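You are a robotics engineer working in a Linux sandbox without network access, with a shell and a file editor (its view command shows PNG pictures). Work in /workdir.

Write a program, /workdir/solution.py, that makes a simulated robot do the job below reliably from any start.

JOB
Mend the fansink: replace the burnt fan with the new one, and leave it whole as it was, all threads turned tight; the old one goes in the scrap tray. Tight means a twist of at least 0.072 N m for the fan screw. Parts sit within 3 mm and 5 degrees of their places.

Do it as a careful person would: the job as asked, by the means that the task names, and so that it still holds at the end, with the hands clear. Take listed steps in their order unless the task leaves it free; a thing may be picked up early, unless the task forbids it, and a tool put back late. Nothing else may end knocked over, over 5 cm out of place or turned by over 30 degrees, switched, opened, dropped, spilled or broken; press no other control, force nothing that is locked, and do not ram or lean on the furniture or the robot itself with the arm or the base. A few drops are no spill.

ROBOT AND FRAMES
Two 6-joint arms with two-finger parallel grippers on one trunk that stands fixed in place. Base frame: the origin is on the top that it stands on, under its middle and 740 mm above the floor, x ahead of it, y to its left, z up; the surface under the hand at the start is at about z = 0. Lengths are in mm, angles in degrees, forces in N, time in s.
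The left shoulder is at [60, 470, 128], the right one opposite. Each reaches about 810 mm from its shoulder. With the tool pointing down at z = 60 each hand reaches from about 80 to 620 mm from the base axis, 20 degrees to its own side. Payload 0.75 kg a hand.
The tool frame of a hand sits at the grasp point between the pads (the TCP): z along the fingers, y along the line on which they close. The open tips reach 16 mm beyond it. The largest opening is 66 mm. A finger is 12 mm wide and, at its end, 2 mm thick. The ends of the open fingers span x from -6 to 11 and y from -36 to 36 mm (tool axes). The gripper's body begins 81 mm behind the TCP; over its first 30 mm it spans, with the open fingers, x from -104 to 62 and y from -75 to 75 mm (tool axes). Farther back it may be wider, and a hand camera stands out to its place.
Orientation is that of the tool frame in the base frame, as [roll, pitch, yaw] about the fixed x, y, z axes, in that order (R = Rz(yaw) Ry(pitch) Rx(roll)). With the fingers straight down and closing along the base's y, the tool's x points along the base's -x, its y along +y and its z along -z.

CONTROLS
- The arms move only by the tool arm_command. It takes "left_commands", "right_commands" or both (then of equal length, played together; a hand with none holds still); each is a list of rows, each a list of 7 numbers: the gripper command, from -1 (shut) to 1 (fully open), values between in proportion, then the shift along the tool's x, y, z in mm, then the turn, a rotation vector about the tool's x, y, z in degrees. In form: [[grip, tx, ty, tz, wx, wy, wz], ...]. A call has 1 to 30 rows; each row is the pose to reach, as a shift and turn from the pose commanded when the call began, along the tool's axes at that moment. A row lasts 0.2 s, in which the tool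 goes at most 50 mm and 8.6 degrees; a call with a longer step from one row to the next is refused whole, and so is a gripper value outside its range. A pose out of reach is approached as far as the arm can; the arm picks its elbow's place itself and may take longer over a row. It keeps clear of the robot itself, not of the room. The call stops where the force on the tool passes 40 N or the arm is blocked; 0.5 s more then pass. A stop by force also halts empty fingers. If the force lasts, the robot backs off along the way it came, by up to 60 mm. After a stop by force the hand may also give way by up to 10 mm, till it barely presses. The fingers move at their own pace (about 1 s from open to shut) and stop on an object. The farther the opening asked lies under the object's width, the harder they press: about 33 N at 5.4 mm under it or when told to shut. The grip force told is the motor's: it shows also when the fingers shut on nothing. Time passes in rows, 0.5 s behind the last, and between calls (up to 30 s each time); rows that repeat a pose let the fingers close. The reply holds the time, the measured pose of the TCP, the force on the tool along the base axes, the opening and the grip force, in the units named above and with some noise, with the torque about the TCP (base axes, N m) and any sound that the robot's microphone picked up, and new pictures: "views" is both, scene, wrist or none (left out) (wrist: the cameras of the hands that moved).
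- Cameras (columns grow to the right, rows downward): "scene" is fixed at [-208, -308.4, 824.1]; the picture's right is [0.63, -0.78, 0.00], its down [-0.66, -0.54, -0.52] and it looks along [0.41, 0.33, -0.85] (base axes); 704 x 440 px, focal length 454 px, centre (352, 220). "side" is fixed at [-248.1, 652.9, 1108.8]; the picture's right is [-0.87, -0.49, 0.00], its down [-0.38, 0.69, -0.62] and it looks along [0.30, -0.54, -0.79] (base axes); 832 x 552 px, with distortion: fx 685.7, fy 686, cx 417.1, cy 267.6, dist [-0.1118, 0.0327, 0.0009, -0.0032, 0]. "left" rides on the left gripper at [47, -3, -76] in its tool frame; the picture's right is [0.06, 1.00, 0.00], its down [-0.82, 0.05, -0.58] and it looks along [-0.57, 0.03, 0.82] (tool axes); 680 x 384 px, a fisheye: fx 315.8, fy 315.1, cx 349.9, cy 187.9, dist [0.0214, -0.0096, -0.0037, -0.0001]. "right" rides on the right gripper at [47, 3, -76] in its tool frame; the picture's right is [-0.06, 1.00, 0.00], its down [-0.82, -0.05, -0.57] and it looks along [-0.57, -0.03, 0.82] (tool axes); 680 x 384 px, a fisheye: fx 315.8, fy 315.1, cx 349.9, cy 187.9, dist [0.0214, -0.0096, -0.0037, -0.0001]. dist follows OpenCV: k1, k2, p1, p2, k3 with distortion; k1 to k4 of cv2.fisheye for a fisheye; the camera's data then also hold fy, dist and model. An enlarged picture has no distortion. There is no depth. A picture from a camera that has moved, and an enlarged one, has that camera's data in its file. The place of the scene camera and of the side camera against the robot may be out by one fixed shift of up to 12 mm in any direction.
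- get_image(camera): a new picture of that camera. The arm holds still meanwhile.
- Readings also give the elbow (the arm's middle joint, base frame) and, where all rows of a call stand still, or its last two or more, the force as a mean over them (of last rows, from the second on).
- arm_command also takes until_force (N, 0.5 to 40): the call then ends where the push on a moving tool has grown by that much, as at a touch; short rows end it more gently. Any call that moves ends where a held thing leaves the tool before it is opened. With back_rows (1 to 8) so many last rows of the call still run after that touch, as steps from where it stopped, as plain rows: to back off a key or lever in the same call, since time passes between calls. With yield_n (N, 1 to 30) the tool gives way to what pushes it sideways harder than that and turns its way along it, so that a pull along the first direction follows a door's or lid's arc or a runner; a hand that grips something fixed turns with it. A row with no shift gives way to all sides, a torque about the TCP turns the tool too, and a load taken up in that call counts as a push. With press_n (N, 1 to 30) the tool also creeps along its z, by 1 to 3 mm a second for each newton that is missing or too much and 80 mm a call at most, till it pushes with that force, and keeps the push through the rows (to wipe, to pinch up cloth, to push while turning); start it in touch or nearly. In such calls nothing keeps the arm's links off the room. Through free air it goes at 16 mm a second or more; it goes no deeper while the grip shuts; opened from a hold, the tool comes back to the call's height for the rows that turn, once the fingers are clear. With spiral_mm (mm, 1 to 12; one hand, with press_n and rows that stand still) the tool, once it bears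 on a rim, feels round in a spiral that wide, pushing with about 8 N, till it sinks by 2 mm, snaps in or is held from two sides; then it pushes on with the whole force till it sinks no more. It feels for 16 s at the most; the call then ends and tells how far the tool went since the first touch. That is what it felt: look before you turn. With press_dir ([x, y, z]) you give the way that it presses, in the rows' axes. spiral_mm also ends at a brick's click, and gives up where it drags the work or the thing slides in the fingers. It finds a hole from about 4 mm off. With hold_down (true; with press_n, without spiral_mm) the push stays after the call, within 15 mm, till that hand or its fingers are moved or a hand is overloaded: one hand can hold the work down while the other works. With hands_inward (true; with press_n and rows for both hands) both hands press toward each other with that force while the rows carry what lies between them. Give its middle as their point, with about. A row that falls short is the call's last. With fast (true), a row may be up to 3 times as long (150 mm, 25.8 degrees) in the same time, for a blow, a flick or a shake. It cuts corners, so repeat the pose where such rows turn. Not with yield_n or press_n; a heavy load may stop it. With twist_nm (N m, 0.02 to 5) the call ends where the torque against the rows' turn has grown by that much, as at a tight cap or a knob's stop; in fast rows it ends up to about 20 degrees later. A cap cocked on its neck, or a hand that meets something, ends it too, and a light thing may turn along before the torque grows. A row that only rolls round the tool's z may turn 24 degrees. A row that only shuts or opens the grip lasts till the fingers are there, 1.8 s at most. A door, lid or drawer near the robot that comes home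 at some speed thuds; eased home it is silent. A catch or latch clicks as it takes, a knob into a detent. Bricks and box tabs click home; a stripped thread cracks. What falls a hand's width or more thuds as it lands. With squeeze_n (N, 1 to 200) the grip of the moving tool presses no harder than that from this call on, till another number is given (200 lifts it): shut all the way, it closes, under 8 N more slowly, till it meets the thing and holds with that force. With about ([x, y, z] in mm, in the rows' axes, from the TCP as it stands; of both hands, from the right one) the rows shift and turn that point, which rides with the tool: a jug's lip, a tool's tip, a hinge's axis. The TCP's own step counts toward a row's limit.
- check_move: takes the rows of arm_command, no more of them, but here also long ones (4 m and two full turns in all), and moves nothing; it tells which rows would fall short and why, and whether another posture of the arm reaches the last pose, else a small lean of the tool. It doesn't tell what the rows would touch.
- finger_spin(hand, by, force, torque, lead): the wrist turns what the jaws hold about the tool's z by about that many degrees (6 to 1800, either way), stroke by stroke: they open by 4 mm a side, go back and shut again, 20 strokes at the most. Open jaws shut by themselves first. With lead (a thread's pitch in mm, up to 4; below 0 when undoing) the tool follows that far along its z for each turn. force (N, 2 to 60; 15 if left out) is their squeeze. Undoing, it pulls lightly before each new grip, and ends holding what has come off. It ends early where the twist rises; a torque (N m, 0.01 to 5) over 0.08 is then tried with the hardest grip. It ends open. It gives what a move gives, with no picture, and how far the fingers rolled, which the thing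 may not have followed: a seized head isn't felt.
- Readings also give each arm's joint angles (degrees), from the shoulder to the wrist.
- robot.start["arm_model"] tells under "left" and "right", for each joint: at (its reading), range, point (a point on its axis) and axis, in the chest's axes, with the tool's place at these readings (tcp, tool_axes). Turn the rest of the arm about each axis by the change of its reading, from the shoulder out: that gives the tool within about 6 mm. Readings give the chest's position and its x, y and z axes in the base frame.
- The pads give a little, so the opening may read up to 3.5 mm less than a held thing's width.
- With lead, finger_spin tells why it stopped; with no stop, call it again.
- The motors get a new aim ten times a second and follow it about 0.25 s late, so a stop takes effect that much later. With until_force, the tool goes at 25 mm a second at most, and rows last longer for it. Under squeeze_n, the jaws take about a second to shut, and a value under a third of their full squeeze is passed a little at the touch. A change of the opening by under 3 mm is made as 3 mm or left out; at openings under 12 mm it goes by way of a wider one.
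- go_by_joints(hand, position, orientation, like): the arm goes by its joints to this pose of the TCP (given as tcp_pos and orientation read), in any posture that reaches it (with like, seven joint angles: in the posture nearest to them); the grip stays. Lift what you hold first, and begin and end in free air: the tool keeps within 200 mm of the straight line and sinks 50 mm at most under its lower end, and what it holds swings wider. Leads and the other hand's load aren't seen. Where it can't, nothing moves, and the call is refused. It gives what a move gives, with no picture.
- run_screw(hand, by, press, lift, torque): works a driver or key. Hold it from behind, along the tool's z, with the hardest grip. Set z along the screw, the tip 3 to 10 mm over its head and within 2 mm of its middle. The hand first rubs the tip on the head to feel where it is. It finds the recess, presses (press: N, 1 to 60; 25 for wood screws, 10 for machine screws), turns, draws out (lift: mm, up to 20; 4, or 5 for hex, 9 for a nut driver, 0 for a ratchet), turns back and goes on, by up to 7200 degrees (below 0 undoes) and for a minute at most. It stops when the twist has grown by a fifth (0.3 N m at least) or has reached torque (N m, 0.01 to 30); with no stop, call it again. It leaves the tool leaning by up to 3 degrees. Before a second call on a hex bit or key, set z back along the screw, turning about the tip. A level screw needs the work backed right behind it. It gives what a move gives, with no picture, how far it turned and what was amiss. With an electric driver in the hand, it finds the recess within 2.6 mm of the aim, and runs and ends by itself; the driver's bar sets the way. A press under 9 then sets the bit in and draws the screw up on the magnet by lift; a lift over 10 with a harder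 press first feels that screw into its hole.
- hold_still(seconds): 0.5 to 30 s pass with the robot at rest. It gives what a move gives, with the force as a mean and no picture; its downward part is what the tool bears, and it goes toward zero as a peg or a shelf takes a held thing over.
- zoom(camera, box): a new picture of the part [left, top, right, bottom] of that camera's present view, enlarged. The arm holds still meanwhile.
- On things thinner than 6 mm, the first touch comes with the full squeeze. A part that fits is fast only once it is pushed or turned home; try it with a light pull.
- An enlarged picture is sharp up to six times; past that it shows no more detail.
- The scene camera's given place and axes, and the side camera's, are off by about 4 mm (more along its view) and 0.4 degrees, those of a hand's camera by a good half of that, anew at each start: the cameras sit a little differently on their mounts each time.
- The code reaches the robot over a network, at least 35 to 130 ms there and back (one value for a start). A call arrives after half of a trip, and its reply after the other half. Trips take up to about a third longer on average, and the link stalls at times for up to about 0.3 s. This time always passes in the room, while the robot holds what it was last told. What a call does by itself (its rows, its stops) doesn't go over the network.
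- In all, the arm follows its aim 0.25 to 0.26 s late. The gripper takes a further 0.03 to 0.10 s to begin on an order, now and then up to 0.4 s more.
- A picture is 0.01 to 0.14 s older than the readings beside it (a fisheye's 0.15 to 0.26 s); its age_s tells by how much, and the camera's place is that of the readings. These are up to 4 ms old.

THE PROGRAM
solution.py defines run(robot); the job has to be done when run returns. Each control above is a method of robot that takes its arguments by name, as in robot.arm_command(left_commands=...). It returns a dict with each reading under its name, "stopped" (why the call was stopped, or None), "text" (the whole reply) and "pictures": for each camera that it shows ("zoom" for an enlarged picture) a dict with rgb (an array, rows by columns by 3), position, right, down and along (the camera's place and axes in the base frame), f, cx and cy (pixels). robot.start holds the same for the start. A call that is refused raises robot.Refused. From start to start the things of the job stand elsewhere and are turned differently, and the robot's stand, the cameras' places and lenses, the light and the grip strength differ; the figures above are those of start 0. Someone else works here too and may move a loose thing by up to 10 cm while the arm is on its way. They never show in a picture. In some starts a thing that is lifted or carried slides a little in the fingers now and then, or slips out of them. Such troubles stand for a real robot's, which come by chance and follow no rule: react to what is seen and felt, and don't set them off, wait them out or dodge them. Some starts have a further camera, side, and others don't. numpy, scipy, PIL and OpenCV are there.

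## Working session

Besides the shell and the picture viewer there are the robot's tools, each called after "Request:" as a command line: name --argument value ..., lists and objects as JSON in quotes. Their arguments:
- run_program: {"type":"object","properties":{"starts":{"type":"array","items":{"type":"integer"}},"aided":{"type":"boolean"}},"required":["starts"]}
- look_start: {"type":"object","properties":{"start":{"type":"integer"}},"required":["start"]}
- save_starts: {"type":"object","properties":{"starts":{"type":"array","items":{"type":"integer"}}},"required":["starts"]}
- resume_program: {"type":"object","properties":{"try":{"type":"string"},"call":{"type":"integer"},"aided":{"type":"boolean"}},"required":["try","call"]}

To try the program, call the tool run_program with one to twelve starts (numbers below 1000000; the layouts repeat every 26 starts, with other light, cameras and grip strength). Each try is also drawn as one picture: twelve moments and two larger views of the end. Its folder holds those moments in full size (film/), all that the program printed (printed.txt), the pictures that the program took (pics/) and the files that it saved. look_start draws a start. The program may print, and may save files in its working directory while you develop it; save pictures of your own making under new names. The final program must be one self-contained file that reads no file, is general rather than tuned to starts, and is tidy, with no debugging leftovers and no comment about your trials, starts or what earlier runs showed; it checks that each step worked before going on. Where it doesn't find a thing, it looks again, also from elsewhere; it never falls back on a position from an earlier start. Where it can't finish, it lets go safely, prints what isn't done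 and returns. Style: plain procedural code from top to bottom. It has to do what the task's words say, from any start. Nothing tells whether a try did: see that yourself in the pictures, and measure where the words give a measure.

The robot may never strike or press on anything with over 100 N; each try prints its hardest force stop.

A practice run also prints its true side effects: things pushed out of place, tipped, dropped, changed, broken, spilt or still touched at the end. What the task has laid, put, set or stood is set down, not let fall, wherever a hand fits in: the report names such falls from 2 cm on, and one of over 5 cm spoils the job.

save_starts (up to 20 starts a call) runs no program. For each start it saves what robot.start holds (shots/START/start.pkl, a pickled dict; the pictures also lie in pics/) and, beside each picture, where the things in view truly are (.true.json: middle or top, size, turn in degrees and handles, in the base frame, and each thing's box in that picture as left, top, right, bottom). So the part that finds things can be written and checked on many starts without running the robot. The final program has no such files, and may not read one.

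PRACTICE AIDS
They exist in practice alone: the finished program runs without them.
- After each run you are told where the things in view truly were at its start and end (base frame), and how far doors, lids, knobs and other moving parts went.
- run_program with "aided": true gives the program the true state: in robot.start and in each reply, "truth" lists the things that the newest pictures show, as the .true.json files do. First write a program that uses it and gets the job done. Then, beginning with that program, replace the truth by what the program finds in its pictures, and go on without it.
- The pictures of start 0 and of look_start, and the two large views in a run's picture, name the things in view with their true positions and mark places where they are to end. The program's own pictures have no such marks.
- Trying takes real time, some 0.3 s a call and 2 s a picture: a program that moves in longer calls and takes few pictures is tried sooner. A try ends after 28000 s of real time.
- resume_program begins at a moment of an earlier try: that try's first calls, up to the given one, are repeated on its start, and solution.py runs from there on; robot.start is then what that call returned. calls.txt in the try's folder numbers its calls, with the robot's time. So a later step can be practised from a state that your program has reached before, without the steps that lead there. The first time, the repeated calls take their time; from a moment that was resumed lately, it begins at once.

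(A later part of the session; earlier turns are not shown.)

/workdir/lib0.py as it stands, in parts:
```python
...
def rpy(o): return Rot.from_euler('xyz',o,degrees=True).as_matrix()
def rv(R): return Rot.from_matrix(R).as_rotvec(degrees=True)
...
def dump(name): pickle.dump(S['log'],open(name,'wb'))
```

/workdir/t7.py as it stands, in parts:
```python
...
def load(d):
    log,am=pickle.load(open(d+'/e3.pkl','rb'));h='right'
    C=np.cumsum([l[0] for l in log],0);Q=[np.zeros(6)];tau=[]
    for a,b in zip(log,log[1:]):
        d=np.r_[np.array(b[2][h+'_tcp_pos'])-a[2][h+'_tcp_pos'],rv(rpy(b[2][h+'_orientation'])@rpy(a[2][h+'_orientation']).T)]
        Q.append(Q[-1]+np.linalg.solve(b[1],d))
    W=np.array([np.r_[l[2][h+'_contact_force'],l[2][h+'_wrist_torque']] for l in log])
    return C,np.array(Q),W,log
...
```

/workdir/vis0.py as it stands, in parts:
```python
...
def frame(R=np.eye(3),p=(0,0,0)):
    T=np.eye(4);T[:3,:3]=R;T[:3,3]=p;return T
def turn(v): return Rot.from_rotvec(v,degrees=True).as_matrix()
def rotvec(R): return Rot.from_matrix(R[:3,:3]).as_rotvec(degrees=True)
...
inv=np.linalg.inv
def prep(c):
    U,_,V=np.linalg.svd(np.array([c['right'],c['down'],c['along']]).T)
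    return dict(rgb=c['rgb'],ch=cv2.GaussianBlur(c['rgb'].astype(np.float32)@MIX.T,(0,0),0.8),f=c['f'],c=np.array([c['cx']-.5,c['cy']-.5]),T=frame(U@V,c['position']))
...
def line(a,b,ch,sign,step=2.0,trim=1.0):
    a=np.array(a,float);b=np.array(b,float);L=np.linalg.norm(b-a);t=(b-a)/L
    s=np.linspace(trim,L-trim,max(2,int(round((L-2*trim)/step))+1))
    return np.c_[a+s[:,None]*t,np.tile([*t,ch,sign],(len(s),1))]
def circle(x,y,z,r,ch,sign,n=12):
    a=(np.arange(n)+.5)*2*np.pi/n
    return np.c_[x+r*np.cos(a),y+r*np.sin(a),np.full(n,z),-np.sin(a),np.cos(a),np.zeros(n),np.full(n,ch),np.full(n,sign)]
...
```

View /workdir/w/c.png

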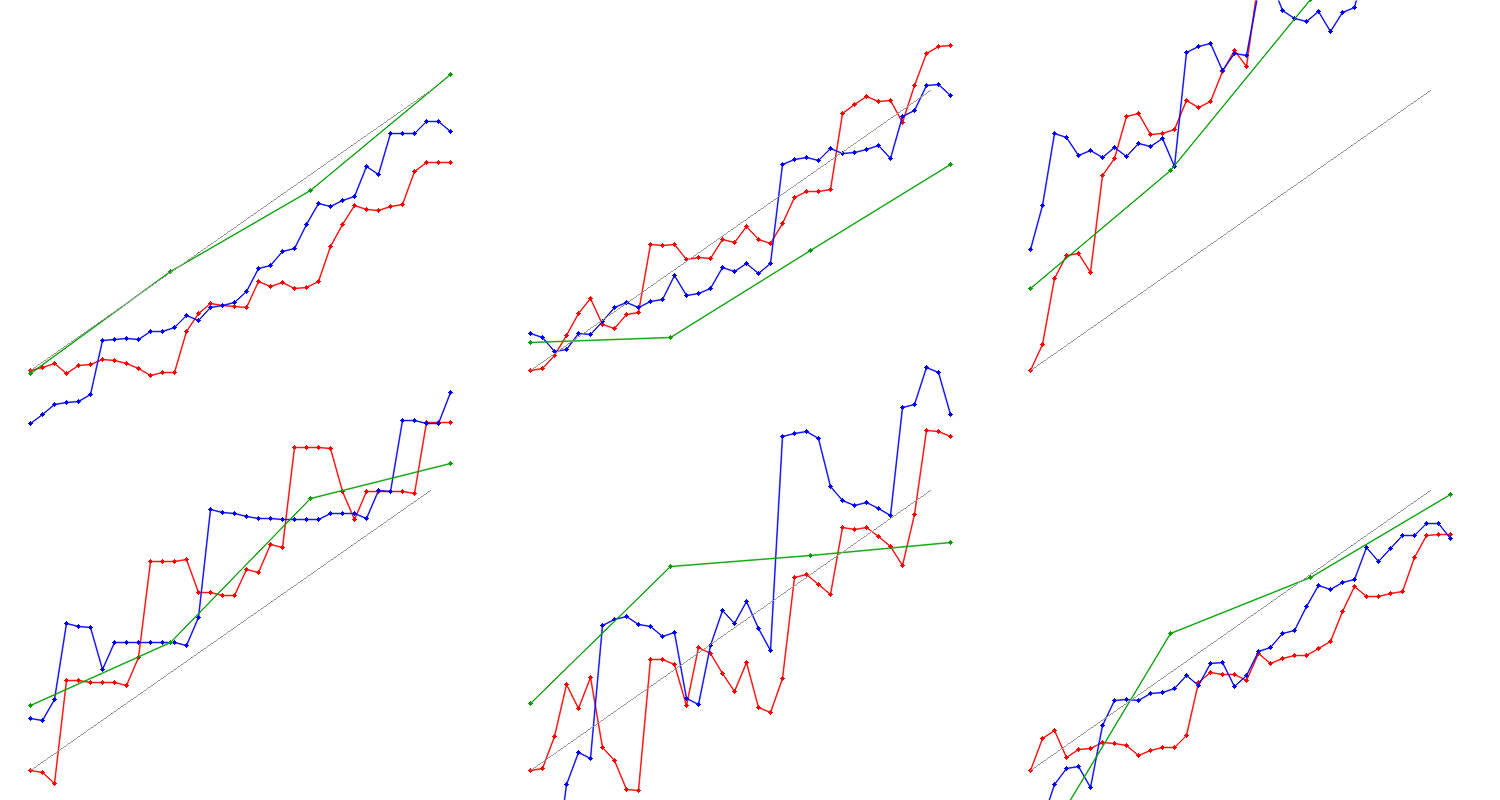

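```bash
cd /workdir; cat > t9.py <<'E'
from lib0 import *
import glob
im=np.full((900,1500,3),255,np.uint8)
for f,col in zip(sorted(glob.glob('runs/*/e3.pkl')),((0,0,255),(255,0,0),(0,160,0),(0,0,0))):
    log,am=pickle.load(open(f,'rb'));h='right'
    C=np.cumsum([l[0] for l in log],0);Q=[np.zeros(6)]
    for a,b in zip(log,log[1:]):
        d=np.r_[np.array(b[2][h+'_tcp_pos'])-a[2][h+'_tcp_pos'],rv(rpy(b[2][h+'_orientation'])@rpy(a[2][h+'_orientation']).T)]
        Q.append(Q[-1]+np.linalg.solve(b[1],d))
    Q=np.array(Q);e=C-Q
    pre=C[1:]-Q[:-1];dq=np.diff(Q,axis=0)
    for j in range(6):
        up=dq[:,j]>.08;dn=dq[:,j]<-.08
        a,b=np.mean(e[1:][up,j]),np.mean(e[1:][dn,j]);mid=(a+b)/2
        print(f[5:16],j,'half %.2f  sd up %.2f dn %.2f'%((a-b)/2,e[1:][up,j].std(),e[1:][dn,j].std()))
        ox,oy=j%3*500+250,j//3*450+225
        for x,y in zip(pre[:,j]-mid,dq[:,j]): cv2.circle(im,(int(ox+x*200),int(oy-y*200)),2,col,-1)
        cv2.line(im,(ox-220,oy+220),(ox+220,oy-220),(150,150,150));cv2.line(im,(ox-220,oy),(ox+220,oy),(150,150,150));cv2.line(im,(ox,oy-220),(ox,oy+220),(150,150,150))
cv2.imwrite('w/c.png',im)
E
python3 t9.py
```

```text
008_start1/ 0 half 0.12  sd up 0.09 dn 0.08
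008_start1/ 1 half 0.59  sd up 0.10 dn 0.49
008_start1/ 2 half 0.20  sd up 0.18 dn 0.28
008_start1/ 3 half 0.15  sd up 0.15 dn 0.13
008_start1/ 4 half 0.22  sd up 0.21 dn 0.27
008_start1/ 5 half 0.05  sd up 0.18 dn 0.15
008_start2/ 0 half 0.16  sd up 0.09 dn 0.08
008_start2/ 1 half 0.50  sd up 0.20 dn 0.42
008_start2/ 2 half 0.25  sd up 0.19 dn 0.20
008_start2/ 3 half 0.15  sd up 0.15 dn 0.14
008_start2/ 4 half 0.16  sd up 0.23 dn 0.24
008_start2/ 5 half 0.07  sd up 0.18 dn 0.16
008_start8/ 0 half 0.17  sd up 0.10 dn 0.07
008_start8/ 1 half 0.54  sd up 0.29 dn 0.40
008_start8/ 2 half 0.23  sd up 0.18 dn 0.26
008_start8/ 3 half 0.13  sd up 0.16 dn 0.13
008_start8/ 4 half 0.21  sd up 0.18 dn 0.23
008_start8/ 5 half 0.12  sd up 0.15 dn 0.14
009_start4/ 0 half 0.02  sd up 0.11 dn 0.08
009_start4/ 1 half 0.39  sd up 0.14 dn 0.82
009_start4/ 2 half 0.11  sd up 0.22 dn 0.30
009_start4/ 3 half 0.06  sd up 0.13 dn 0.20
009_start4/ 4 half 0.04  sd up 0.25 dn 0.36
009_start4/ 5 half 0.06  sd up 0.12 dn 0.16
```

View /workdir/w/c.png

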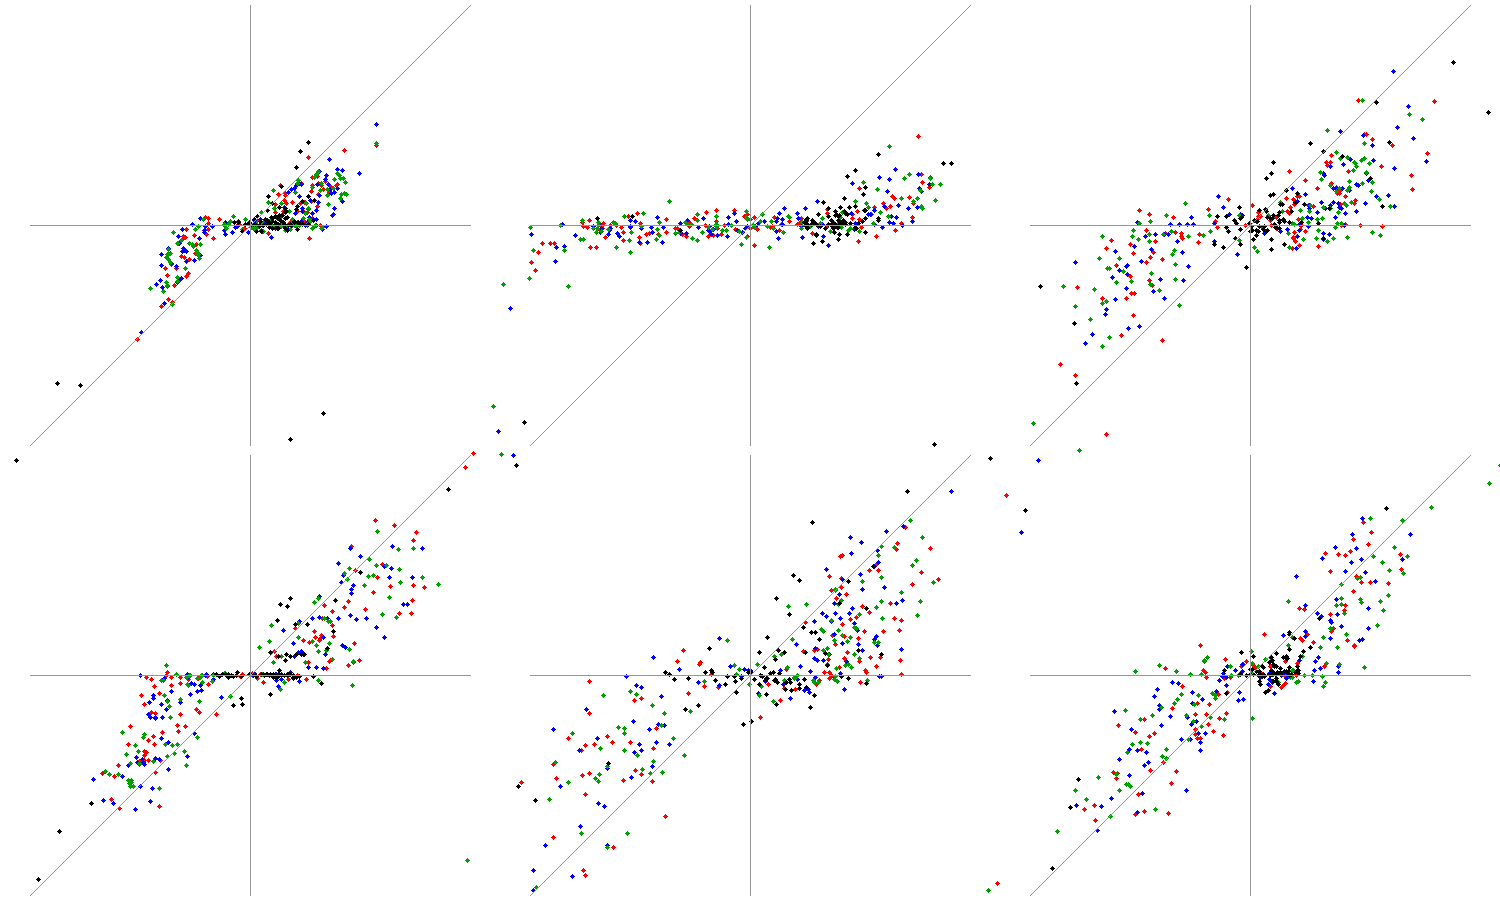

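```bash
cd /workdir; cat > t10.py <<'E'
from vis0 import *
import pickle
from scipy.optimize import least_squares
import lib0
np.set_printoptions(precision=2,suppress=True,linewidth=160)
L=pickle.load(open('runs/007_start8/e2.pkl','rb'));T,g=pickle.load(open('w/T1.pkl','rb'))
am=pickle.load(open('shots/8/start.pkl','rb'))['arm_model']
def fk(h,q):
    m=am[h];R=np.eye(3);t=np.zeros(3)
    for j in (0,1,3,4,5,6):
        a=np.array(m['axis'][j]);a=a/np.linalg.norm(a);p=np.array(m['point'][j])
        Q=turn(a*(q[j]-m['at'][j]));t=t+R@(p-Q@p);R=R@Q
    return frame(R@np.array(m['tool_axes']).T,R@np.array(m['tcp'])+t+[0,0,128])
h='right'
M0=frame(Rot.from_euler('xyz',[-35.106,-0.002,93.395],degrees=True).as_matrix(),[47.307,3.308,-76.85])
M=frame(turn([.065,.036,0])@M0[:3,:3],[47.307+1.588,3.308+.937,-78.3])
ks=[k for k in T if L[k]['cam']==h]
print([ (fk(h,L[k]['state'][h+'_joint angles'])[:3,3]-L[k]['state'][h+'_tcp_pos']) for k in (0,2,8,10)])
def res(x):
    r=[]
    for k in ks:
        q=np.array(L[k]['state'][h+'_joint angles']);dq=np.insert(x[:6],2,0)
        W=fk(h,q+dq)@inv(fk(h,q))@prep(L[k]['pic'])['T']@inv(M0);W[:3,3]+=x[6:9]
        C=frame(turn([0,0,x[9]]),[110,0,0])@inv(T[k])@inv(M)
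        r.append(np.r_[C[:3,3]-W[:3,3],rotvec(C@inv(W))])
    return np.array(r)
for prior in ([.5,.5,.5,.5,.5,.5,.1,.1,1,.5],[.5,.5,.5,.5,.5,.5,10,10,10,10]):
    s=least_squares(lambda x:np.r_[(res(x)*[1,1,1,3,3,3]*np.array([.3 if k==0 else 1 for k in ks])[:,None]).ravel(),x*prior],np.zeros(10));print(s.x)
    print(np.c_[ks,res(s.x)][[0,1,3,5,7,9,10,11,12,13,16,17,19,21]])
E
python3 t10.py
```

```text
[array([-0.05,  0.09,  0.16]), array([ 0.1 ,  0.08, -0.01]), array([ 0.49, -0.07,  0.38]), array([-0.  , -0.13, -0.  ])]
[ 1.06  0.08  0.49 -3.5  -0.46 -1.02  0.31  2.9   0.75 -1.06]
[[ 0.    7.01  6.51  3.06 -0.91  0.14 -0.49]
 [ 2.    0.14 -0.19  0.12  0.    0.02  0.14]
 [ 4.   -0.09  0.14  0.1  -0.04 -0.02 -0.03]
 [ 6.   -0.05 -0.15 -0.04 -0.06  0.   -0.01]
 [ 8.    0.04  0.13  0.06 -0.04  0.03 -0.02]
 [10.   -0.21 -0.38  0.09 -0.27 -0.84 -0.1 ]
 [11.   -0.51 -0.92 -0.44  0.5   0.82  0.31]
 [12.    0.4  -0.53  0.13  0.31 -0.1  -0.02]
 [13.    0.06  0.07 -0.07 -0.07 -0.   -0.02]
 [14.    0.03  0.03  0.04 -0.05 -0.02 -0.  ]
 [17.   -0.14 -0.07 -0.25 -0.05 -0.01 -0.03]
 [18.    0.2   0.01 -0.01 -0.07 -0.02 -0.03]
 [20.   -0.31  0.07  0.07 -0.06 -0.01 -0.01]
 [22.    0.01  0.    0.16 -0.03 -0.02 -0.01]]
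[ 1.06  0.57 -0.44 -3.49 -0.1  -2.02  0.01  0.01  0.01 -0.08]
[[ 0.   10.21  7.75  1.63 -0.93  0.1  -0.48]
 [ 2.    0.05 -0.03  0.16 -0.01  0.03  0.15]
 [ 4.   -0.09  0.23  0.16 -0.05 -0.03 -0.02]
 [ 6.   -0.04 -0.04  0.02 -0.07 -0.01 -0.  ]
 [ 8.    0.01  0.25  0.11 -0.05  0.02 -0.01]
 [10.    0.49 -1.39 -0.78 -0.31 -0.36 -0.  ]
 [11.    0.23 -1.71 -0.72  0.77  0.99  0.53]
 [12.   -0.02  0.47  0.31 -0.06 -0.13 -0.09]
 [13.    0.04  0.15  0.03 -0.09 -0.02 -0.01]
 [14.   -0.02  0.24  0.14 -0.06 -0.04  0.01]
 [17.   -0.14 -0.02 -0.16 -0.06 -0.03 -0.02]
 [18.    0.06  0.18  0.1  -0.08 -0.03 -0.02]
 [20.   -0.18  0.05  0.12 -0.07 -0.03  0.  ]
 [22.    0.03  0.14  0.2  -0.04 -0.04 -0.  ]]
```

```bash
cd /workdir; mkdir -p src; cat > src/a_base.py <<'E'
import time

import cv2
import numpy as np
from scipy.spatial.transform import Rotation

inv = np.linalg.inv
norm = np.linalg.norm


class Trouble(Exception):
    """A step could not be done."""


# ---------------------------------------------------------------- poses

def frame(R=np.eye(3), p=(0, 0, 0)):
    T = np.eye(4)
    T[:3, :3], T[:3, 3] = R, p
    return T


def turn(vector):
    return Rotation.from_rotvec(vector, degrees=True).as_matrix()


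def rotvec(T):
    return Rotation.from_matrix(T[:3, :3]).as_rotvec(degrees=True)


def apply(T, points):
    return np.asarray(points, float) @ T[:3, :3].T + T[:3, 3]


def upright(x, y, z=0.0, yaw=0.0):
    return frame(turn([0, 0, yaw]), (x, y, z))


def shifted(T, by):
    return frame(T[:3, :3], T[:3, 3] + by)


def yaw_of(T):
    return float(np.degrees(np.arctan2(T[1, 0], T[0, 0])))


def tilt_of(T):
    return float(np.degrees(np.arccos(np.clip(T[2, 2], -1, 1))))


def levelled(T, z):
    return upright(T[0, 3], T[1, 3], z, yaw_of(T))


def wrap(angle, period=360.0):
    return (angle + period / 2) % period - period / 2


def gap(goal, T):
    """Shift and turn (base axes) that take the pose T to the goal."""
    return np.r_[goal[:3, 3] - T[:3, 3], rotvec(goal @ inv(T))]

E
cat > src/b_arm.py <<'E'

# ---------------------------------------------------------------- the arms

TIP = np.array([0.0, 0.0, 16.0])       # the fingers' ends in the tool frame
OPENING = 66.0
JOINTS = [0, 1, 3, 4, 5, 6]
PLAY = np.array([0.18, 0.72, 0.28, 0.16, 0.26, 0.12])   # half of each joint's dead band


def new_hand(robot, name):
    """All that is known of one arm: its model, its readings and its errors."""
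    model = robot.start["arm_model"][name]
    chest = np.array(robot.start["chest position"], float)
    axes = np.array(model["axis"], float)[JOINTS]
    hand = {
        "robot": robot, "name": name, "grip": 1.0, "slack": np.zeros(6),
        "axes": axes / norm(axes, axis=1, keepdims=True),
        "points": np.array(model["point"], float)[JOINTS] + chest,
        "at": np.array(model["at"], float)[JOINTS],
        "range": np.array(model["range"], float)[JOINTS],
        "home": frame(nearest_rotation(np.array(model["tool_axes"]).T), model["tcp"] + chest),
        "offsets": np.zeros(6), "residue": np.zeros(6),
    }
    hand["told_mount"] = inv(hand["home"]) @ camera_pose(robot.start["pictures"][name])
    hand["mount"] = hand["told_mount"]
    take_readings(hand, robot.start)
    return hand


def nearest_rotation(M):
    U, _, V = np.linalg.svd(M)
    return U @ V


def camera_pose(picture):
    axes = np.array([picture["right"], picture["down"], picture["along"]]).T
    return frame(nearest_rotation(axes), picture["position"])


def forward(hand, q):
    """The tool's pose at the joint angles q, and its Jacobian (per degree)."""
    T, axes, points = np.eye(4), [], []
    for axis, point, R in zip(hand["axes"], hand["points"], turn(hand["axes"] * (q - hand["at"])[:, None])):
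        axes.append(T[:3, :3] @ axis)
        points.append(apply(T, point))
        T = T @ frame(R, point - R @ point)
    T = T @ hand["home"]
    return T, np.vstack([np.radians(np.cross(axes, T[:3, 3] - points)).T, np.transpose(axes)])


def joints_for(hand, T, q):
    for _ in range(20):
        here, J = forward(hand, q)
        step = np.linalg.solve(J.T @ J + 1e-4 * np.eye(6), J.T @ gap(T, here))
        q = q + step / max(1.0, np.abs(step).max() / 20)
        if np.abs(step).max() < 1e-3:
            break
    return q


def take_readings(hand, reply):
    name = hand["name"]
    R = Rotation.from_euler("xyz", reply[name + "_orientation"], degrees=True).as_matrix()
    read = frame(R, reply[name + "_tcp_pos"])
    hand["q"] = joints_for(hand, read, np.array(reply[name + "_joint angles"], float)[JOINTS])
    hand["width"] = reply[name + "_gripper_width"]
    hand["force"] = np.array(reply.get(name + "_mean force", reply[name + "_contact_force"]))
    hand["torque"] = np.array(reply[name + "_wrist_torque"])


def tool(hand, q=None):
    """Where the tool truly is, as far as the pictures have shown."""
    T = forward(hand, (hand["q"] if q is None else q) + hand["offsets"])[0]
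    return frame(turn(hand["residue"][3:]) @ T[:3, :3], T[:3, 3] + hand["residue"][:3])


def joints_to_reach(hand, goal, q):
    bare = frame(turn(-hand["residue"][3:]) @ goal[:3, :3], goal[:3, 3] - hand["residue"][:3])
    return joints_for(hand, bare, q + hand["offsets"]) - hand["offsets"]


def anchor(hand, q, true_tool, learn=True):
    """Take in a measured pose of the tool at the readings q."""
    if learn:
        T, J = forward(hand, q + hand["offsets"])
        weight = np.array([0.3, 0.3, 0.3, 3.0, 3.0, 3.0])[:, None]
        A = J * weight
        hand["offsets"] = hand["offsets"] + np.linalg.solve(
            A.T @ A + np.diag([1.0, 1.0, 1.0, 0.3, 0.3, 0.3]), A.T @ (gap(true_tool, T) * weight[:, 0]))
    hand["residue"] = gap(true_tool, forward(hand, q + hand["offsets"])[0])


def pointing_down(tip, facing):
    """The tool's pose with the fingers' ends at tip and the camera on the side `facing`."""
    return frame(turn([0, 0, facing]) @ np.diag([1.0, -1.0, -1.0]), tip) @ frame(p=-TIP)


def tip_of(hand):
    return apply(tool(hand), TIP)


def path_to(hand, goal, step, q):
    """Joint angles along the straight way to the goal, with the wrist's roll kept in range."""
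    start = tool(hand, q)
    for extra in (0, -360, 360):
        relative = inv(start) @ goal
        roll = np.degrees(np.arctan2(relative[1, 0] - relative[0, 1], relative[0, 0] + relative[1, 1]))
        lean = rotvec(relative[:3, :3] @ turn([0, 0, -roll]))
        roll += extra
        if abs(roll) > 350:
            continue
        shift = goal[:3, 3] - start[:3, 3]
        count = int(max(1, np.ceil(max(norm(shift) / step, np.hypot(roll, norm(lean)) / 7.0))))
        path = [q]
        for share in np.arange(1, count + 1) / count:
            R = start[:3, :3] @ turn(lean * share) @ turn([0, 0, roll * share])
            path.append(joints_to_reach(hand, frame(R, start[:3, 3] + shift * share), path[-1]))
        if abs(path[-1][5]) < hand["range"][5, 1] - 2:
            return path[1:]
    raise Trouble("the wrist cannot turn that far")


def command(hand, rows, **options):
    reply = hand["robot"].arm_command(**{hand["name"] + "_commands": rows}, **options)
    take_readings(hand, reply)
    return reply


def follow(hand, path, **options):
    """Run through joint angles, aiming past each joint's dead band. Gives why it stopped, or None."""
    for first in range(0, len(path), 30):
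        part, before = path[first:first + 30], hand["q"]
        aimed = inv(forward(hand, before + hand["slack"])[0])
        rows, slack, last = [], hand["slack"], before
        for q in part:
            slack = np.clip(slack + PLAY * (q - last) / 0.06, -PLAY, PLAY) if len(path) > 1 \
                else PLAY * np.tanh((q - last) / 0.1)
            T, last = aimed @ forward(hand, q + slack)[0], q
            rows.append([hand["grip"], *map(float, T[:3, 3]), *map(float, rotvec(T))])
        reply = command(hand, rows, **options)
        moved, slack = hand["q"] - before, slack + part[-1] - hand["q"]
        trust = 0.4 * np.clip((np.abs(moved) - 0.08) / 0.1, 0, 1)
        sliding = PLAY * np.sign(moved if len(part) < 3 else hand["q"] - part[-3])
        hand["slack"] = np.clip(slack + trust * (sliding - slack), -PLAY - 0.12, PLAY + 0.12)
        if reply["stopped"]:
            hand["slack"] = np.zeros(6)
            return reply["stopped"]
    return None


def move(hand, *goals, step=35.0, **options):
    path = [hand["q"]]
    for goal in goals:
        path += path_to(hand, goal, step, path[-1])
    return follow(hand, path[1:], **options)


def settle(hand, goal, point=TIP, across=0.5, height=0.6, angle=0.8, tries=20):
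    """Nudge the arm until a point that rides with the tool is at its place."""
    for attempt in range(tries):
        T = tool(hand)
        miss, lean = apply(goal, point) - apply(T, point), rotvec(goal @ inv(T))
        ease = 1 + attempt / tries
        trace("  settle", hand["name"], attempt, miss, lean, hand["slack"])
        if norm(miss[:2]) < across * ease and abs(miss[2]) < height * ease and norm(lean) < angle * ease:
            return True
        if norm(miss) > 4 or norm(lean) > 3:
            move(hand, goal, step=10)
            continue
        J = forward(hand, hand["q"] + hand["offsets"])[1]
        J[:3] += np.radians(np.cross(J[3:].T, T[:3, :3] @ point)).T
        weight = 1 / np.array([across, across, height, angle, angle, angle])
        A = J * weight[:, None]
        nudge = np.linalg.solve(A.T @ A + np.diag([2.0, 20.0, 2.0, 1.0, 1.0, 0.3]), A.T @ (np.r_[miss, lean] * weight))
        follow(hand, [hand["q"] + 0.85 * nudge])
    return False


def set_fingers(hand, width, **options):
    hand["grip"] = float(np.clip(2 * width / OPENING - 1, -1, 1))
    command(hand, [[hand["grip"], 0, 0, 0, 0, 0, 0]] * 2, **options)

E
cat > src/c_eye.py <<'E'

# ---------------------------------------------------------------- pictures and edge fitting

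GREY, YELLOW, RED, BLUE = range(4)
CHANNELS = np.array([[1 / 3, 1 / 3, 1 / 3], [0.5, 0.5, -1], [1, -0.5, -0.5], [-0.7, -0.3, 1]], np.float32)
NEAR_BOX = [165, 0, 535, 200]
WIDE_BOX = [90, 0, 610, 200]


def prepared(picture):
    channels = cv2.GaussianBlur(picture["rgb"].astype(np.float32) @ CHANNELS.T, (0, 0), 0.8)
    return {"rgb": picture["rgb"], "channels": channels, "f": picture["f"], "mask": None,
            "centre": np.array([picture["cx"], picture["cy"]]) - 0.5, "told": camera_pose(picture)}


def look(hand, box=NEAR_BOX):
    """An enlarged picture from the hand's camera, with the readings that belong to it."""
    time.sleep(0.3)
    view = prepared(hand["robot"].zoom(camera=hand["name"], box=box)["pictures"]["zoom"])
    view["q"] = hand["q"] = joints_for(hand, view["told"] @ inv(hand["told_mount"]), hand["q"])
    view["mask"] = finger_mask(view, hand)
    record(hand, view)
    return view


def eye(hand, view):
    return tool(hand, view["q"]) @ hand["mount"]


def pixels(view, Q):
    return view["centre"] + view["f"] * Q[..., :2] / np.maximum(Q[..., 2:], 1e-3)


def sample(image, uv):
    uv = uv.astype(np.float32)
    return cv2.remap(image, uv[..., 0], uv[..., 1], cv2.INTER_LINEAR, borderMode=cv2.BORDER_REPLICATE)


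# An edge model is an array of rows: point, tangent, channel and sign. Seen from
# above, the side left of the tangent is the brighter one if the sign is 1, the
# darker one if it is -1, and either if it is 0.

def line(a, b, channel, sign, step=2.0, trim=1.0):
    a, b = np.array(a, float), np.array(b, float)
    length = norm(b - a)
    along = np.linspace(trim, length - trim, max(2, int((length - 2 * trim) / step) + 1))
    tangent = (b - a) / length
    return np.c_[a + along[:, None] * tangent, np.tile([*tangent, channel, sign], (len(along), 1))]


def circle(x, y, z, radius, channel, sign, count=12):
    a = (np.arange(count) + 0.5) * 2 * np.pi / count
    ones = np.ones(count)
    return np.c_[x + radius * np.cos(a), y + radius * np.sin(a), z * ones,
                 -np.sin(a), np.cos(a), 0 * ones, channel * ones, sign * ones]


def sides(half_x, half_y, at):
    """The four sides of a box, anticlockwise, and whether each faces the point `at`."""
    corners = [(half_x, -half_y), (half_x, half_y), (-half_x, half_y), (-half_x, -half_y)]
    facing = (at[0] > half_x, at[1] > half_y, at[0] < -half_x, at[1] < -half_y)
    return [(corners[k], corners[(k + 1) % 4], facing[k]) for k in range(4)]


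def outline(half_x, half_y, bottom, top, at, channel, sign, step=2.0, trim=2.0):
    return np.vstack([line((*a, bottom if facing else top), (*b, bottom if facing else top), channel, sign, step, trim)
                      for a, b, facing in sides(half_x, half_y, at)])


def placed(T, edges):
    return np.c_[apply(T, edges[:, :3]), edges[:, 3:6] @ T[:3, :3].T, edges[:, 6:]]


def unhidden(edges, at, low, high, T=np.eye(4)):
    """The edges that a box (from low to high in the frame T) doesn't hide from the point `at`."""
    at = apply(inv(T), at)
    ray = apply(inv(T), edges[:, :3]) - at
    ray[np.abs(ray) < 1e-9] = 1e-9
    a, b = (np.array(low) - at) / ray, (np.array(high) - at) / ray
    enters, leaves = np.minimum(a, b).max(1), np.maximum(a, b).min(1)
    return edges[(enters > leaves) | (leaves < 0) | (enters > 1 - 0.3 / norm(ray, axis=1))]


def in_sight(view, Q):
    uv = pixels(view, Q)
    rows, columns = view["rgb"].shape[:2]
    inside = (Q[..., 2] > 5) & (uv > 3).all(-1) & (uv < [columns - 4, rows - 4]).all(-1)
    if view["mask"] is None:
        return inside
    at = np.clip(uv, 0, [columns - 1, rows - 1]).astype(int)
    return inside & (view["mask"][at[..., 1], at[..., 0]] == 0)


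def nearest_edges(view, T, edges, reach):
    """For each model point, the best step in the picture along its normal: place, normal and strength."""
    Q = apply(T, edges[:, :3])
    uv = pixels(view, Q)
    tangent = pixels(view, Q + 0.05 * edges[:, 3:6] @ T[:3, :3].T) - uv
    tangent /= norm(tangent, axis=1, keepdims=True) + 1e-12
    normal = np.c_[-tangent[:, 1], tangent[:, 0]]
    s, each = np.arange(-reach - 1.5, reach + 1.51, 0.5), np.arange(len(edges))
    across = uv[:, None] + s[None, :, None] * normal[:, None]
    profile = sum(sample(view["channels"], across + k * tangent[:, None]) for k in (-1, 0, 1))
    profile = profile[each, :, edges[:, 6].astype(int)] / 3
    step, s = profile[:, :-4] - profile[:, 4:], s[2:-2]
    step = np.where(edges[:, 7:] == 0, np.abs(step), step * edges[:, 7:])
    peak = (step[:, 1:-1] >= step[:, :-2]) & (step[:, 1:-1] > step[:, 2:])
    merit = peak * np.sqrt(np.maximum(step[:, 1:-1], 0)) * np.exp(-0.5 * (s[1:-1] / (0.8 * reach)) ** 2)
    k = merit.argmax(1) + 1
    a, b, c = step[each, k - 1], step[each, k], step[each, k + 1]
    offset = s[k] + np.clip(0.25 * (a - c) / np.minimum(a - 2 * b + c, -1e-6), -0.5, 0.5)
    return uv + offset[:, None] * normal, normal, np.where(peak[each, k - 1], b, 0)


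def fit(view, T, model, reaches=(8, 5, 3, 2, 2), stiffness=(0.01,) * 3 + (1.0,) * 3, weak=4.0):
    """Refine the pose T of a model in the camera's frame. Gives the pose and the share of edges found."""
    start, share = T, 0.0
    hold = np.array(stiffness, float)
    for reach in reaches:
        edges = model(inv(T)[:3, 3])
        edges = edges[in_sight(view, apply(T, edges[:, :3]))]
        if len(edges) < 20:
            return T, 0.0
        found, normal, strength = nearest_edges(view, T, edges, reach)
        sure = np.clip(strength / (3 * weak), 0, 1) * (strength > weak)
        for scale in (0.5, 0.5, 0.25, 0.25, 0.25):
            Q = apply(T, edges[:, :3])
            miss = ((found - pixels(view, Q)) * normal).sum(1)
            G = (np.c_[normal, -(normal * Q[:, :2]).sum(1) / Q[:, 2]] * view["f"] / Q[:, 2:]) @ T[:3, :3]
            J = np.c_[G, np.radians(np.cross(edges[:, :3], G))]
            w = sure / (1 + (miss / (reach * scale)) ** 2) ** 2
            away = inv(start) @ T
            d = np.linalg.solve(J.T @ (J * w[:, None]) + np.diag(hold),
                                J.T @ (w * miss) - hold * np.r_[away[:3, 3], rotvec(away)])
            T = T @ frame(turn(d[3:]), d[:3])
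        share = float(np.mean((sure > 0) & (np.abs(miss) < 1.0)))
    view["last_fit"] = (T, edges, (sure > 0) & (np.abs(miss) < 1.0))
    return T, share


def from_above(view, camera, z, centre, span, cell):
    """The picture laid onto the plane at height z (rows along x, columns along y), and what of it is in sight."""
    steps = np.arange(-int(span / cell), int(span / cell) + 1) * cell
    X, Y = np.meshgrid(centre[0] + steps, centre[1] + steps, indexing="ij")
    Q = apply(inv(camera), np.dstack([X, Y, np.full_like(X, z)]))
    return sample(view["channels"], pixels(view, Q)), in_sight(view, Q), X, Y


def sweep(view, camera, edges, z, centre, span, yaws, cell=1.0, keep=3, soft=3.0):
    """The likeliest places (x, y, yaw) of a flat edge model on the plane at height z."""
    size = int(norm(edges[:, :2], axis=1).max() / cell) + 2
    flat, seen, X, Y = from_above(view, camera, z, centre, span + size * cell, cell)
    flat, slopes = cv2.GaussianBlur(flat, (0, 0), 1.3), {}
    for channel in np.unique(edges[:, 6]).astype(int):
        g = np.dstack(np.gradient(flat[..., channel])) * seen[..., None]
        slopes[channel] = (g / (norm(g, axis=2, keepdims=True) + soft)).astype(np.float32)
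    scores = []
    for yaw in yaws:
        turned, score = placed(upright(0, 0, 0, yaw), edges), 0
        at = np.round(turned[:, :2] / cell).astype(int) + size
        brighter = np.c_[-turned[:, 4], turned[:, 3]] * turned[:, 7:]
        for channel, slope in slopes.items():
            kernel, own = np.zeros((2 * size + 1, 2 * size + 1, 2), np.float32), edges[:, 6] == channel
            np.add.at(kernel, (at[own, 0], at[own, 1]), brighter[own])
            score = score + cv2.matchTemplate(slope, kernel, cv2.TM_CCORR)
        scores.append(score)
    scores, places = np.array(scores), []
    for _ in range(keep):
        k, i, j = np.unravel_index(scores.argmax(), scores.shape)
        places.append((X[i + size, j + size], Y[i + size, j + size], yaws[k]))
        scores[max(0, k - 2):k + 3, max(0, i - 6):i + 7, max(0, j - 6):j + 7] = -np.inf
    return places


# ---------------------------------------------------------------- the fingers in their camera

def finger_corners(width, side):
    """A finger's outline: far up its outer edge, round its end, far up its inner edge."""
    points = np.array([(13.4, 18.3, -14.0), (7.6, 4.4, 16.0), (8.4, 0.0, 16.0), (-1.3, 0.0, 16.0), (-16.7, 4.3, -24.0)])
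    return (points + [0, width / 2, 0]) * [1, side, 1]


def finger_edges(width):
    edges = []
    for side in (-1, 1):
        corners = finger_corners(width, side)
        for a, b in ((0, 1), (2, 3), (3, 4)):
            edges.append(line(corners[a], corners[b], GREY, 0, 0.6 if a == 2 else 1.5, 1.2))
    return np.vstack(edges)


def finger_mask(view, hand):
    mask = np.zeros(view["rgb"].shape[:2], np.uint8)
    for side in (-1, 1):
        uv = pixels(view, apply(inv(hand["mount"]), finger_corners(hand["width"], side)))
        uv = np.vstack([[uv[0, 0] + side * 900, 2000], uv[0] + [side * 900, -30], uv, [uv[-1, 0], 2000]])
        cv2.fillPoly(mask, [np.round(uv).astype(np.int32)], 1)
    return cv2.dilate(mask, np.ones((9, 9), np.uint8))


def calibrate_mount(hand, view):
    """Find the camera's place on the hand from the open fingers' outlines."""
    edges, bare = finger_edges(hand["width"]), dict(view, mask=None)
    fits = [fit(bare, inv(hand["told_mount"]) @ frame(p=(x, y, 0)), lambda at: edges,
                (20, 12, 7, 4, 2, 2), (0.01,) * 3 + (30.0,) * 3) for x in (-4, 0, 4) for y in (-3, 3)]
    T, share = max(fits, key=lambda f: f[1])
    trace("mount", hand["name"], share, inv(T)[:3, 3], gap(inv(T), hand["told_mount"]))
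    if share > 0.7:
        hand["mount"] = inv(T)
    return share > 0.7

E
cat > src/d_parts.py <<'E'

# ---------------------------------------------------------------- the parts (mm, z up from each one's underside)

HALF = 30.0                            # half the width of a fan and of the guard
HOLE = 24.5                            # their holes, from the middle lines
SINK_TOP, FAN_HEIGHT, GUARD_HEIGHT = 38.0, 25.0, 7.0
FAN_TOP = SINK_TOP + FAN_HEIGHT
GUARD_TOP = FAN_TOP + GUARD_HEIGHT
ABOVE = np.array([0.0, 0.0, 1000.0])


def plate_edges(at):
    edges = [outline(56.05, 72.1, 0, 7.05, at, YELLOW, 1, 3)]
    for x, y in ((49.15, 65.2), (49.15, -65.2), (-49.15, 65.2), (-49.15, -65.2)):
        edges += [circle(x, y, 9.4, 1.3, GREY, -1, 8), circle(x, y, 9.4, 3.4, YELLOW, -1, 10)]
    edges = unhidden(np.vstack(edges), at, (-39, -51, 0), (39, 51, 22))
    return unhidden(edges, at, (-34, -46, 0), (34, 46, SINK_TOP))


def fin_edges():
    edges = []
    for y in np.outer([-1, 1], 44.55 - 2.97 * np.arange(4)).ravel():
        edges += [line((-33, y - 0.55, SINK_TOP), (33, y - 0.55, SINK_TOP), GREY, 1, 6, 2),
                  line((33, y + 0.55, SINK_TOP), (-33, y + 0.55, SINK_TOP), GREY, 1, 6, 2)]
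    return np.vstack(edges)


def guard_edges(at, ground=1):
    """The guard; ground is 1 over something darker than itself and -1 over something brighter."""
    top = GUARD_HEIGHT
    edges = [line((*a, top), (*b, top), GREY, 0 if facing else -1, 2.5, 2) for a, b, facing in sides(HALF, HALF, at)]
    edges.append(circle(0, 0, top, 27.85, GREY, -ground, 40))
    for radius in (7, 14, 21):
        edges += [circle(0, 0, top - 0.1, radius - 0.62, GREY, -ground, radius + 5),
                  circle(0, 0, top - 0.1, radius + 0.62, GREY, ground, radius + 5)]
    return np.vstack(edges)

E
cat > src/dev.py <<'E'

import pickle
np.set_printoptions(precision=2, suppress=True, linewidth=200)
DEV = {"log": open("log.txt", "w"), "n": 0}


def trace(*a):
    print(*[round(x, 2) if isinstance(x, float) else x for x in a], file=DEV["log"], flush=True)


def record(hand, view):
    DEV["n"] += 1
    trace("look", DEV["n"], hand["name"], "tip", tip_of(hand), "facing", yaw_of(tool(hand)), "w", hand["width"])
    keep = {k: v for k, v in view.items() if k not in ("channels", "mask", "rgb")}
    keep["png"] = cv2.imencode(".png", view["rgb"][..., ::-1])[1]
    pickle.dump((keep, {k: v for k, v in hand.items() if k != "robot"}), open("v%03d.pkl" % DEV["n"], "wb"))


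def brief(reply, hand):
    trace(hand["name"], "t", reply.get("time"), "tip", tip_of(hand), "facing", yaw_of(tool(hand)), "w", hand["width"], "F", hand["force"], "T", hand["torque"], "stopped", reply["stopped"])
    trace("   |", [l for l in reply["text"].split("\n") if not l.startswith(("left", "right", "chest", "time"))])
    for t in reply.get("truth", []):
        if t["name"] in ("fan screw", "finger guard", "burnt fan", "new fan", "server heat sink"):
            trace("   truth", t["name"], t["centre"], t["yaw"], t["tilt"])


def spy(robot, point, r=25, cam="side"):
    c = robot.start["pictures"].get(cam) if "pictures" in robot.start else None
    d = np.array(point, float) - c["position"]
    u, v = c["cx"] + c["f"] * (d @ c["right"]) / (d @ c["along"]), c["cy"] + c["f"] * (d @ c["down"]) / (d @ c["along"])
    r = r * c["f"] / (d @ c["along"])
    H, W = c["rgb"].shape[:2]
    reply = robot.zoom(camera=cam, box=[int(max(0, u - 1.5 * r)), int(max(0, v - r)), int(min(W, u + 1.5 * r)), int(min(H, v + r))])
    for t in reply.get("truth", []):
        if t["name"] in ("fan screw", "finger guard", "burnt fan", "new fan", "server heat sink"):
            trace("   truth", t["name"], t["centre"], t["yaw"], t["tilt"])

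E
cat > off.py <<'E'
import pickle,glob,os,sys
def load(*parts):
    ns={}
    exec(''.join(open(f'src/{p}.py').read() for p in parts),ns)
    ns['trace']=lambda *a:print(*a); ns['record']=lambda *a:None
    ns['np'].set_printoptions(precision=2,suppress=True,linewidth=200)
    return ns
globals().update(load(*[os.path.basename(f)[:-3] for f in sorted(glob.glob('src/[a-z]_*.py'))]))
def loadview(run,n):
    v,hand=pickle.load(open(f'{run}/v{n:03d}.pkl','rb'))
    v['rgb']=cv2.imdecode(v.pop('png'),1)[...,::-1].copy()
    v['channels']=cv2.GaussianBlur(v['rgb'].astype(np.float32)@CHANNELS.T,(0,0),.8);v['mask']=finger_mask(v,hand)
    return v,hand
def draw(v,s=1.5,fits=None):
    im=cv2.resize(v['rgb'][...,::-1],None,fx=s,fy=s,interpolation=cv2.INTER_CUBIC)
    for T,E,good in fits or [v['last_fit']]:
        for u,g in zip(pixels(v,apply(T,E[:,:3])),good):
            cv2.circle(im,tuple(np.round(((u+.5)*s-.5)*16).astype(int).tolist()),20,(0,220,0) if g else (0,0,255),-1,cv2.LINE_AA,4)
    return im
E
cat > t11.py <<'E'
from off import *
L=pickle.load(open('runs/007_start8/e2.pkl','rb'))
class R: start=pickle.load(open('shots/8/start.pkl','rb'))
H={h:new_hand(R,h) for h in('left','right')}
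for k in (0,1,4,6,8,26,31,35,36,37,38):
    h=H[L[k]['cam']];v=prepared(L[k]['pic']);calibrate_mount(h,v)
E
python3 t11.py
```

```text
mount right 0.9919354838709677 [ 48.8    3.66 -78.48] [ 1.49  0.29 -1.89 -0.05  0.03  0.2 ]
mount left 0.9838709677419355 [ 43.97  -2.81 -75.54] [-2.95  0.08 -0.09 -0.08  0.04  0.01]
mount right 1.0 [ 48.71   3.9  -78.78] [ 1.39  0.54 -2.19 -0.01  0.07  0.3 ]
mount right 0.9919354838709677 [ 48.73   3.86 -78.74] [ 1.41  0.49 -2.16 -0.01  0.07  0.25]
mount right 0.967741935483871 [ 48.72   3.89 -78.76] [ 1.4   0.52 -2.17 -0.02  0.05  0.3 ]
mount right 1.0 [ 48.71   3.9  -78.81] [ 1.39  0.54 -2.22 -0.01  0.07  0.3 ]
mount right 1.0 [ 48.72   3.91 -78.8 ] [ 1.41  0.55 -2.21 -0.01  0.06  0.31]
mount left 0.8699186991869918 [ 43.98  -2.78 -76.04] [-2.94  0.1  -0.59 -0.03  0.05 -0.  ]
mount left 0.8373983739837398 [ 43.99  -2.84 -76.09] [-2.92  0.05 -0.64 -0.05  0.04 -0.03]
mount left 0.8536585365853658 [ 43.98  -2.79 -76.04] [-2.94  0.1  -0.59 -0.03  0.04 -0.  ]
mount left 0.8373983739837398 [ 43.97  -2.77 -76.05] [-2.95  0.12 -0.59 -0.03  0.06  0.01]
```

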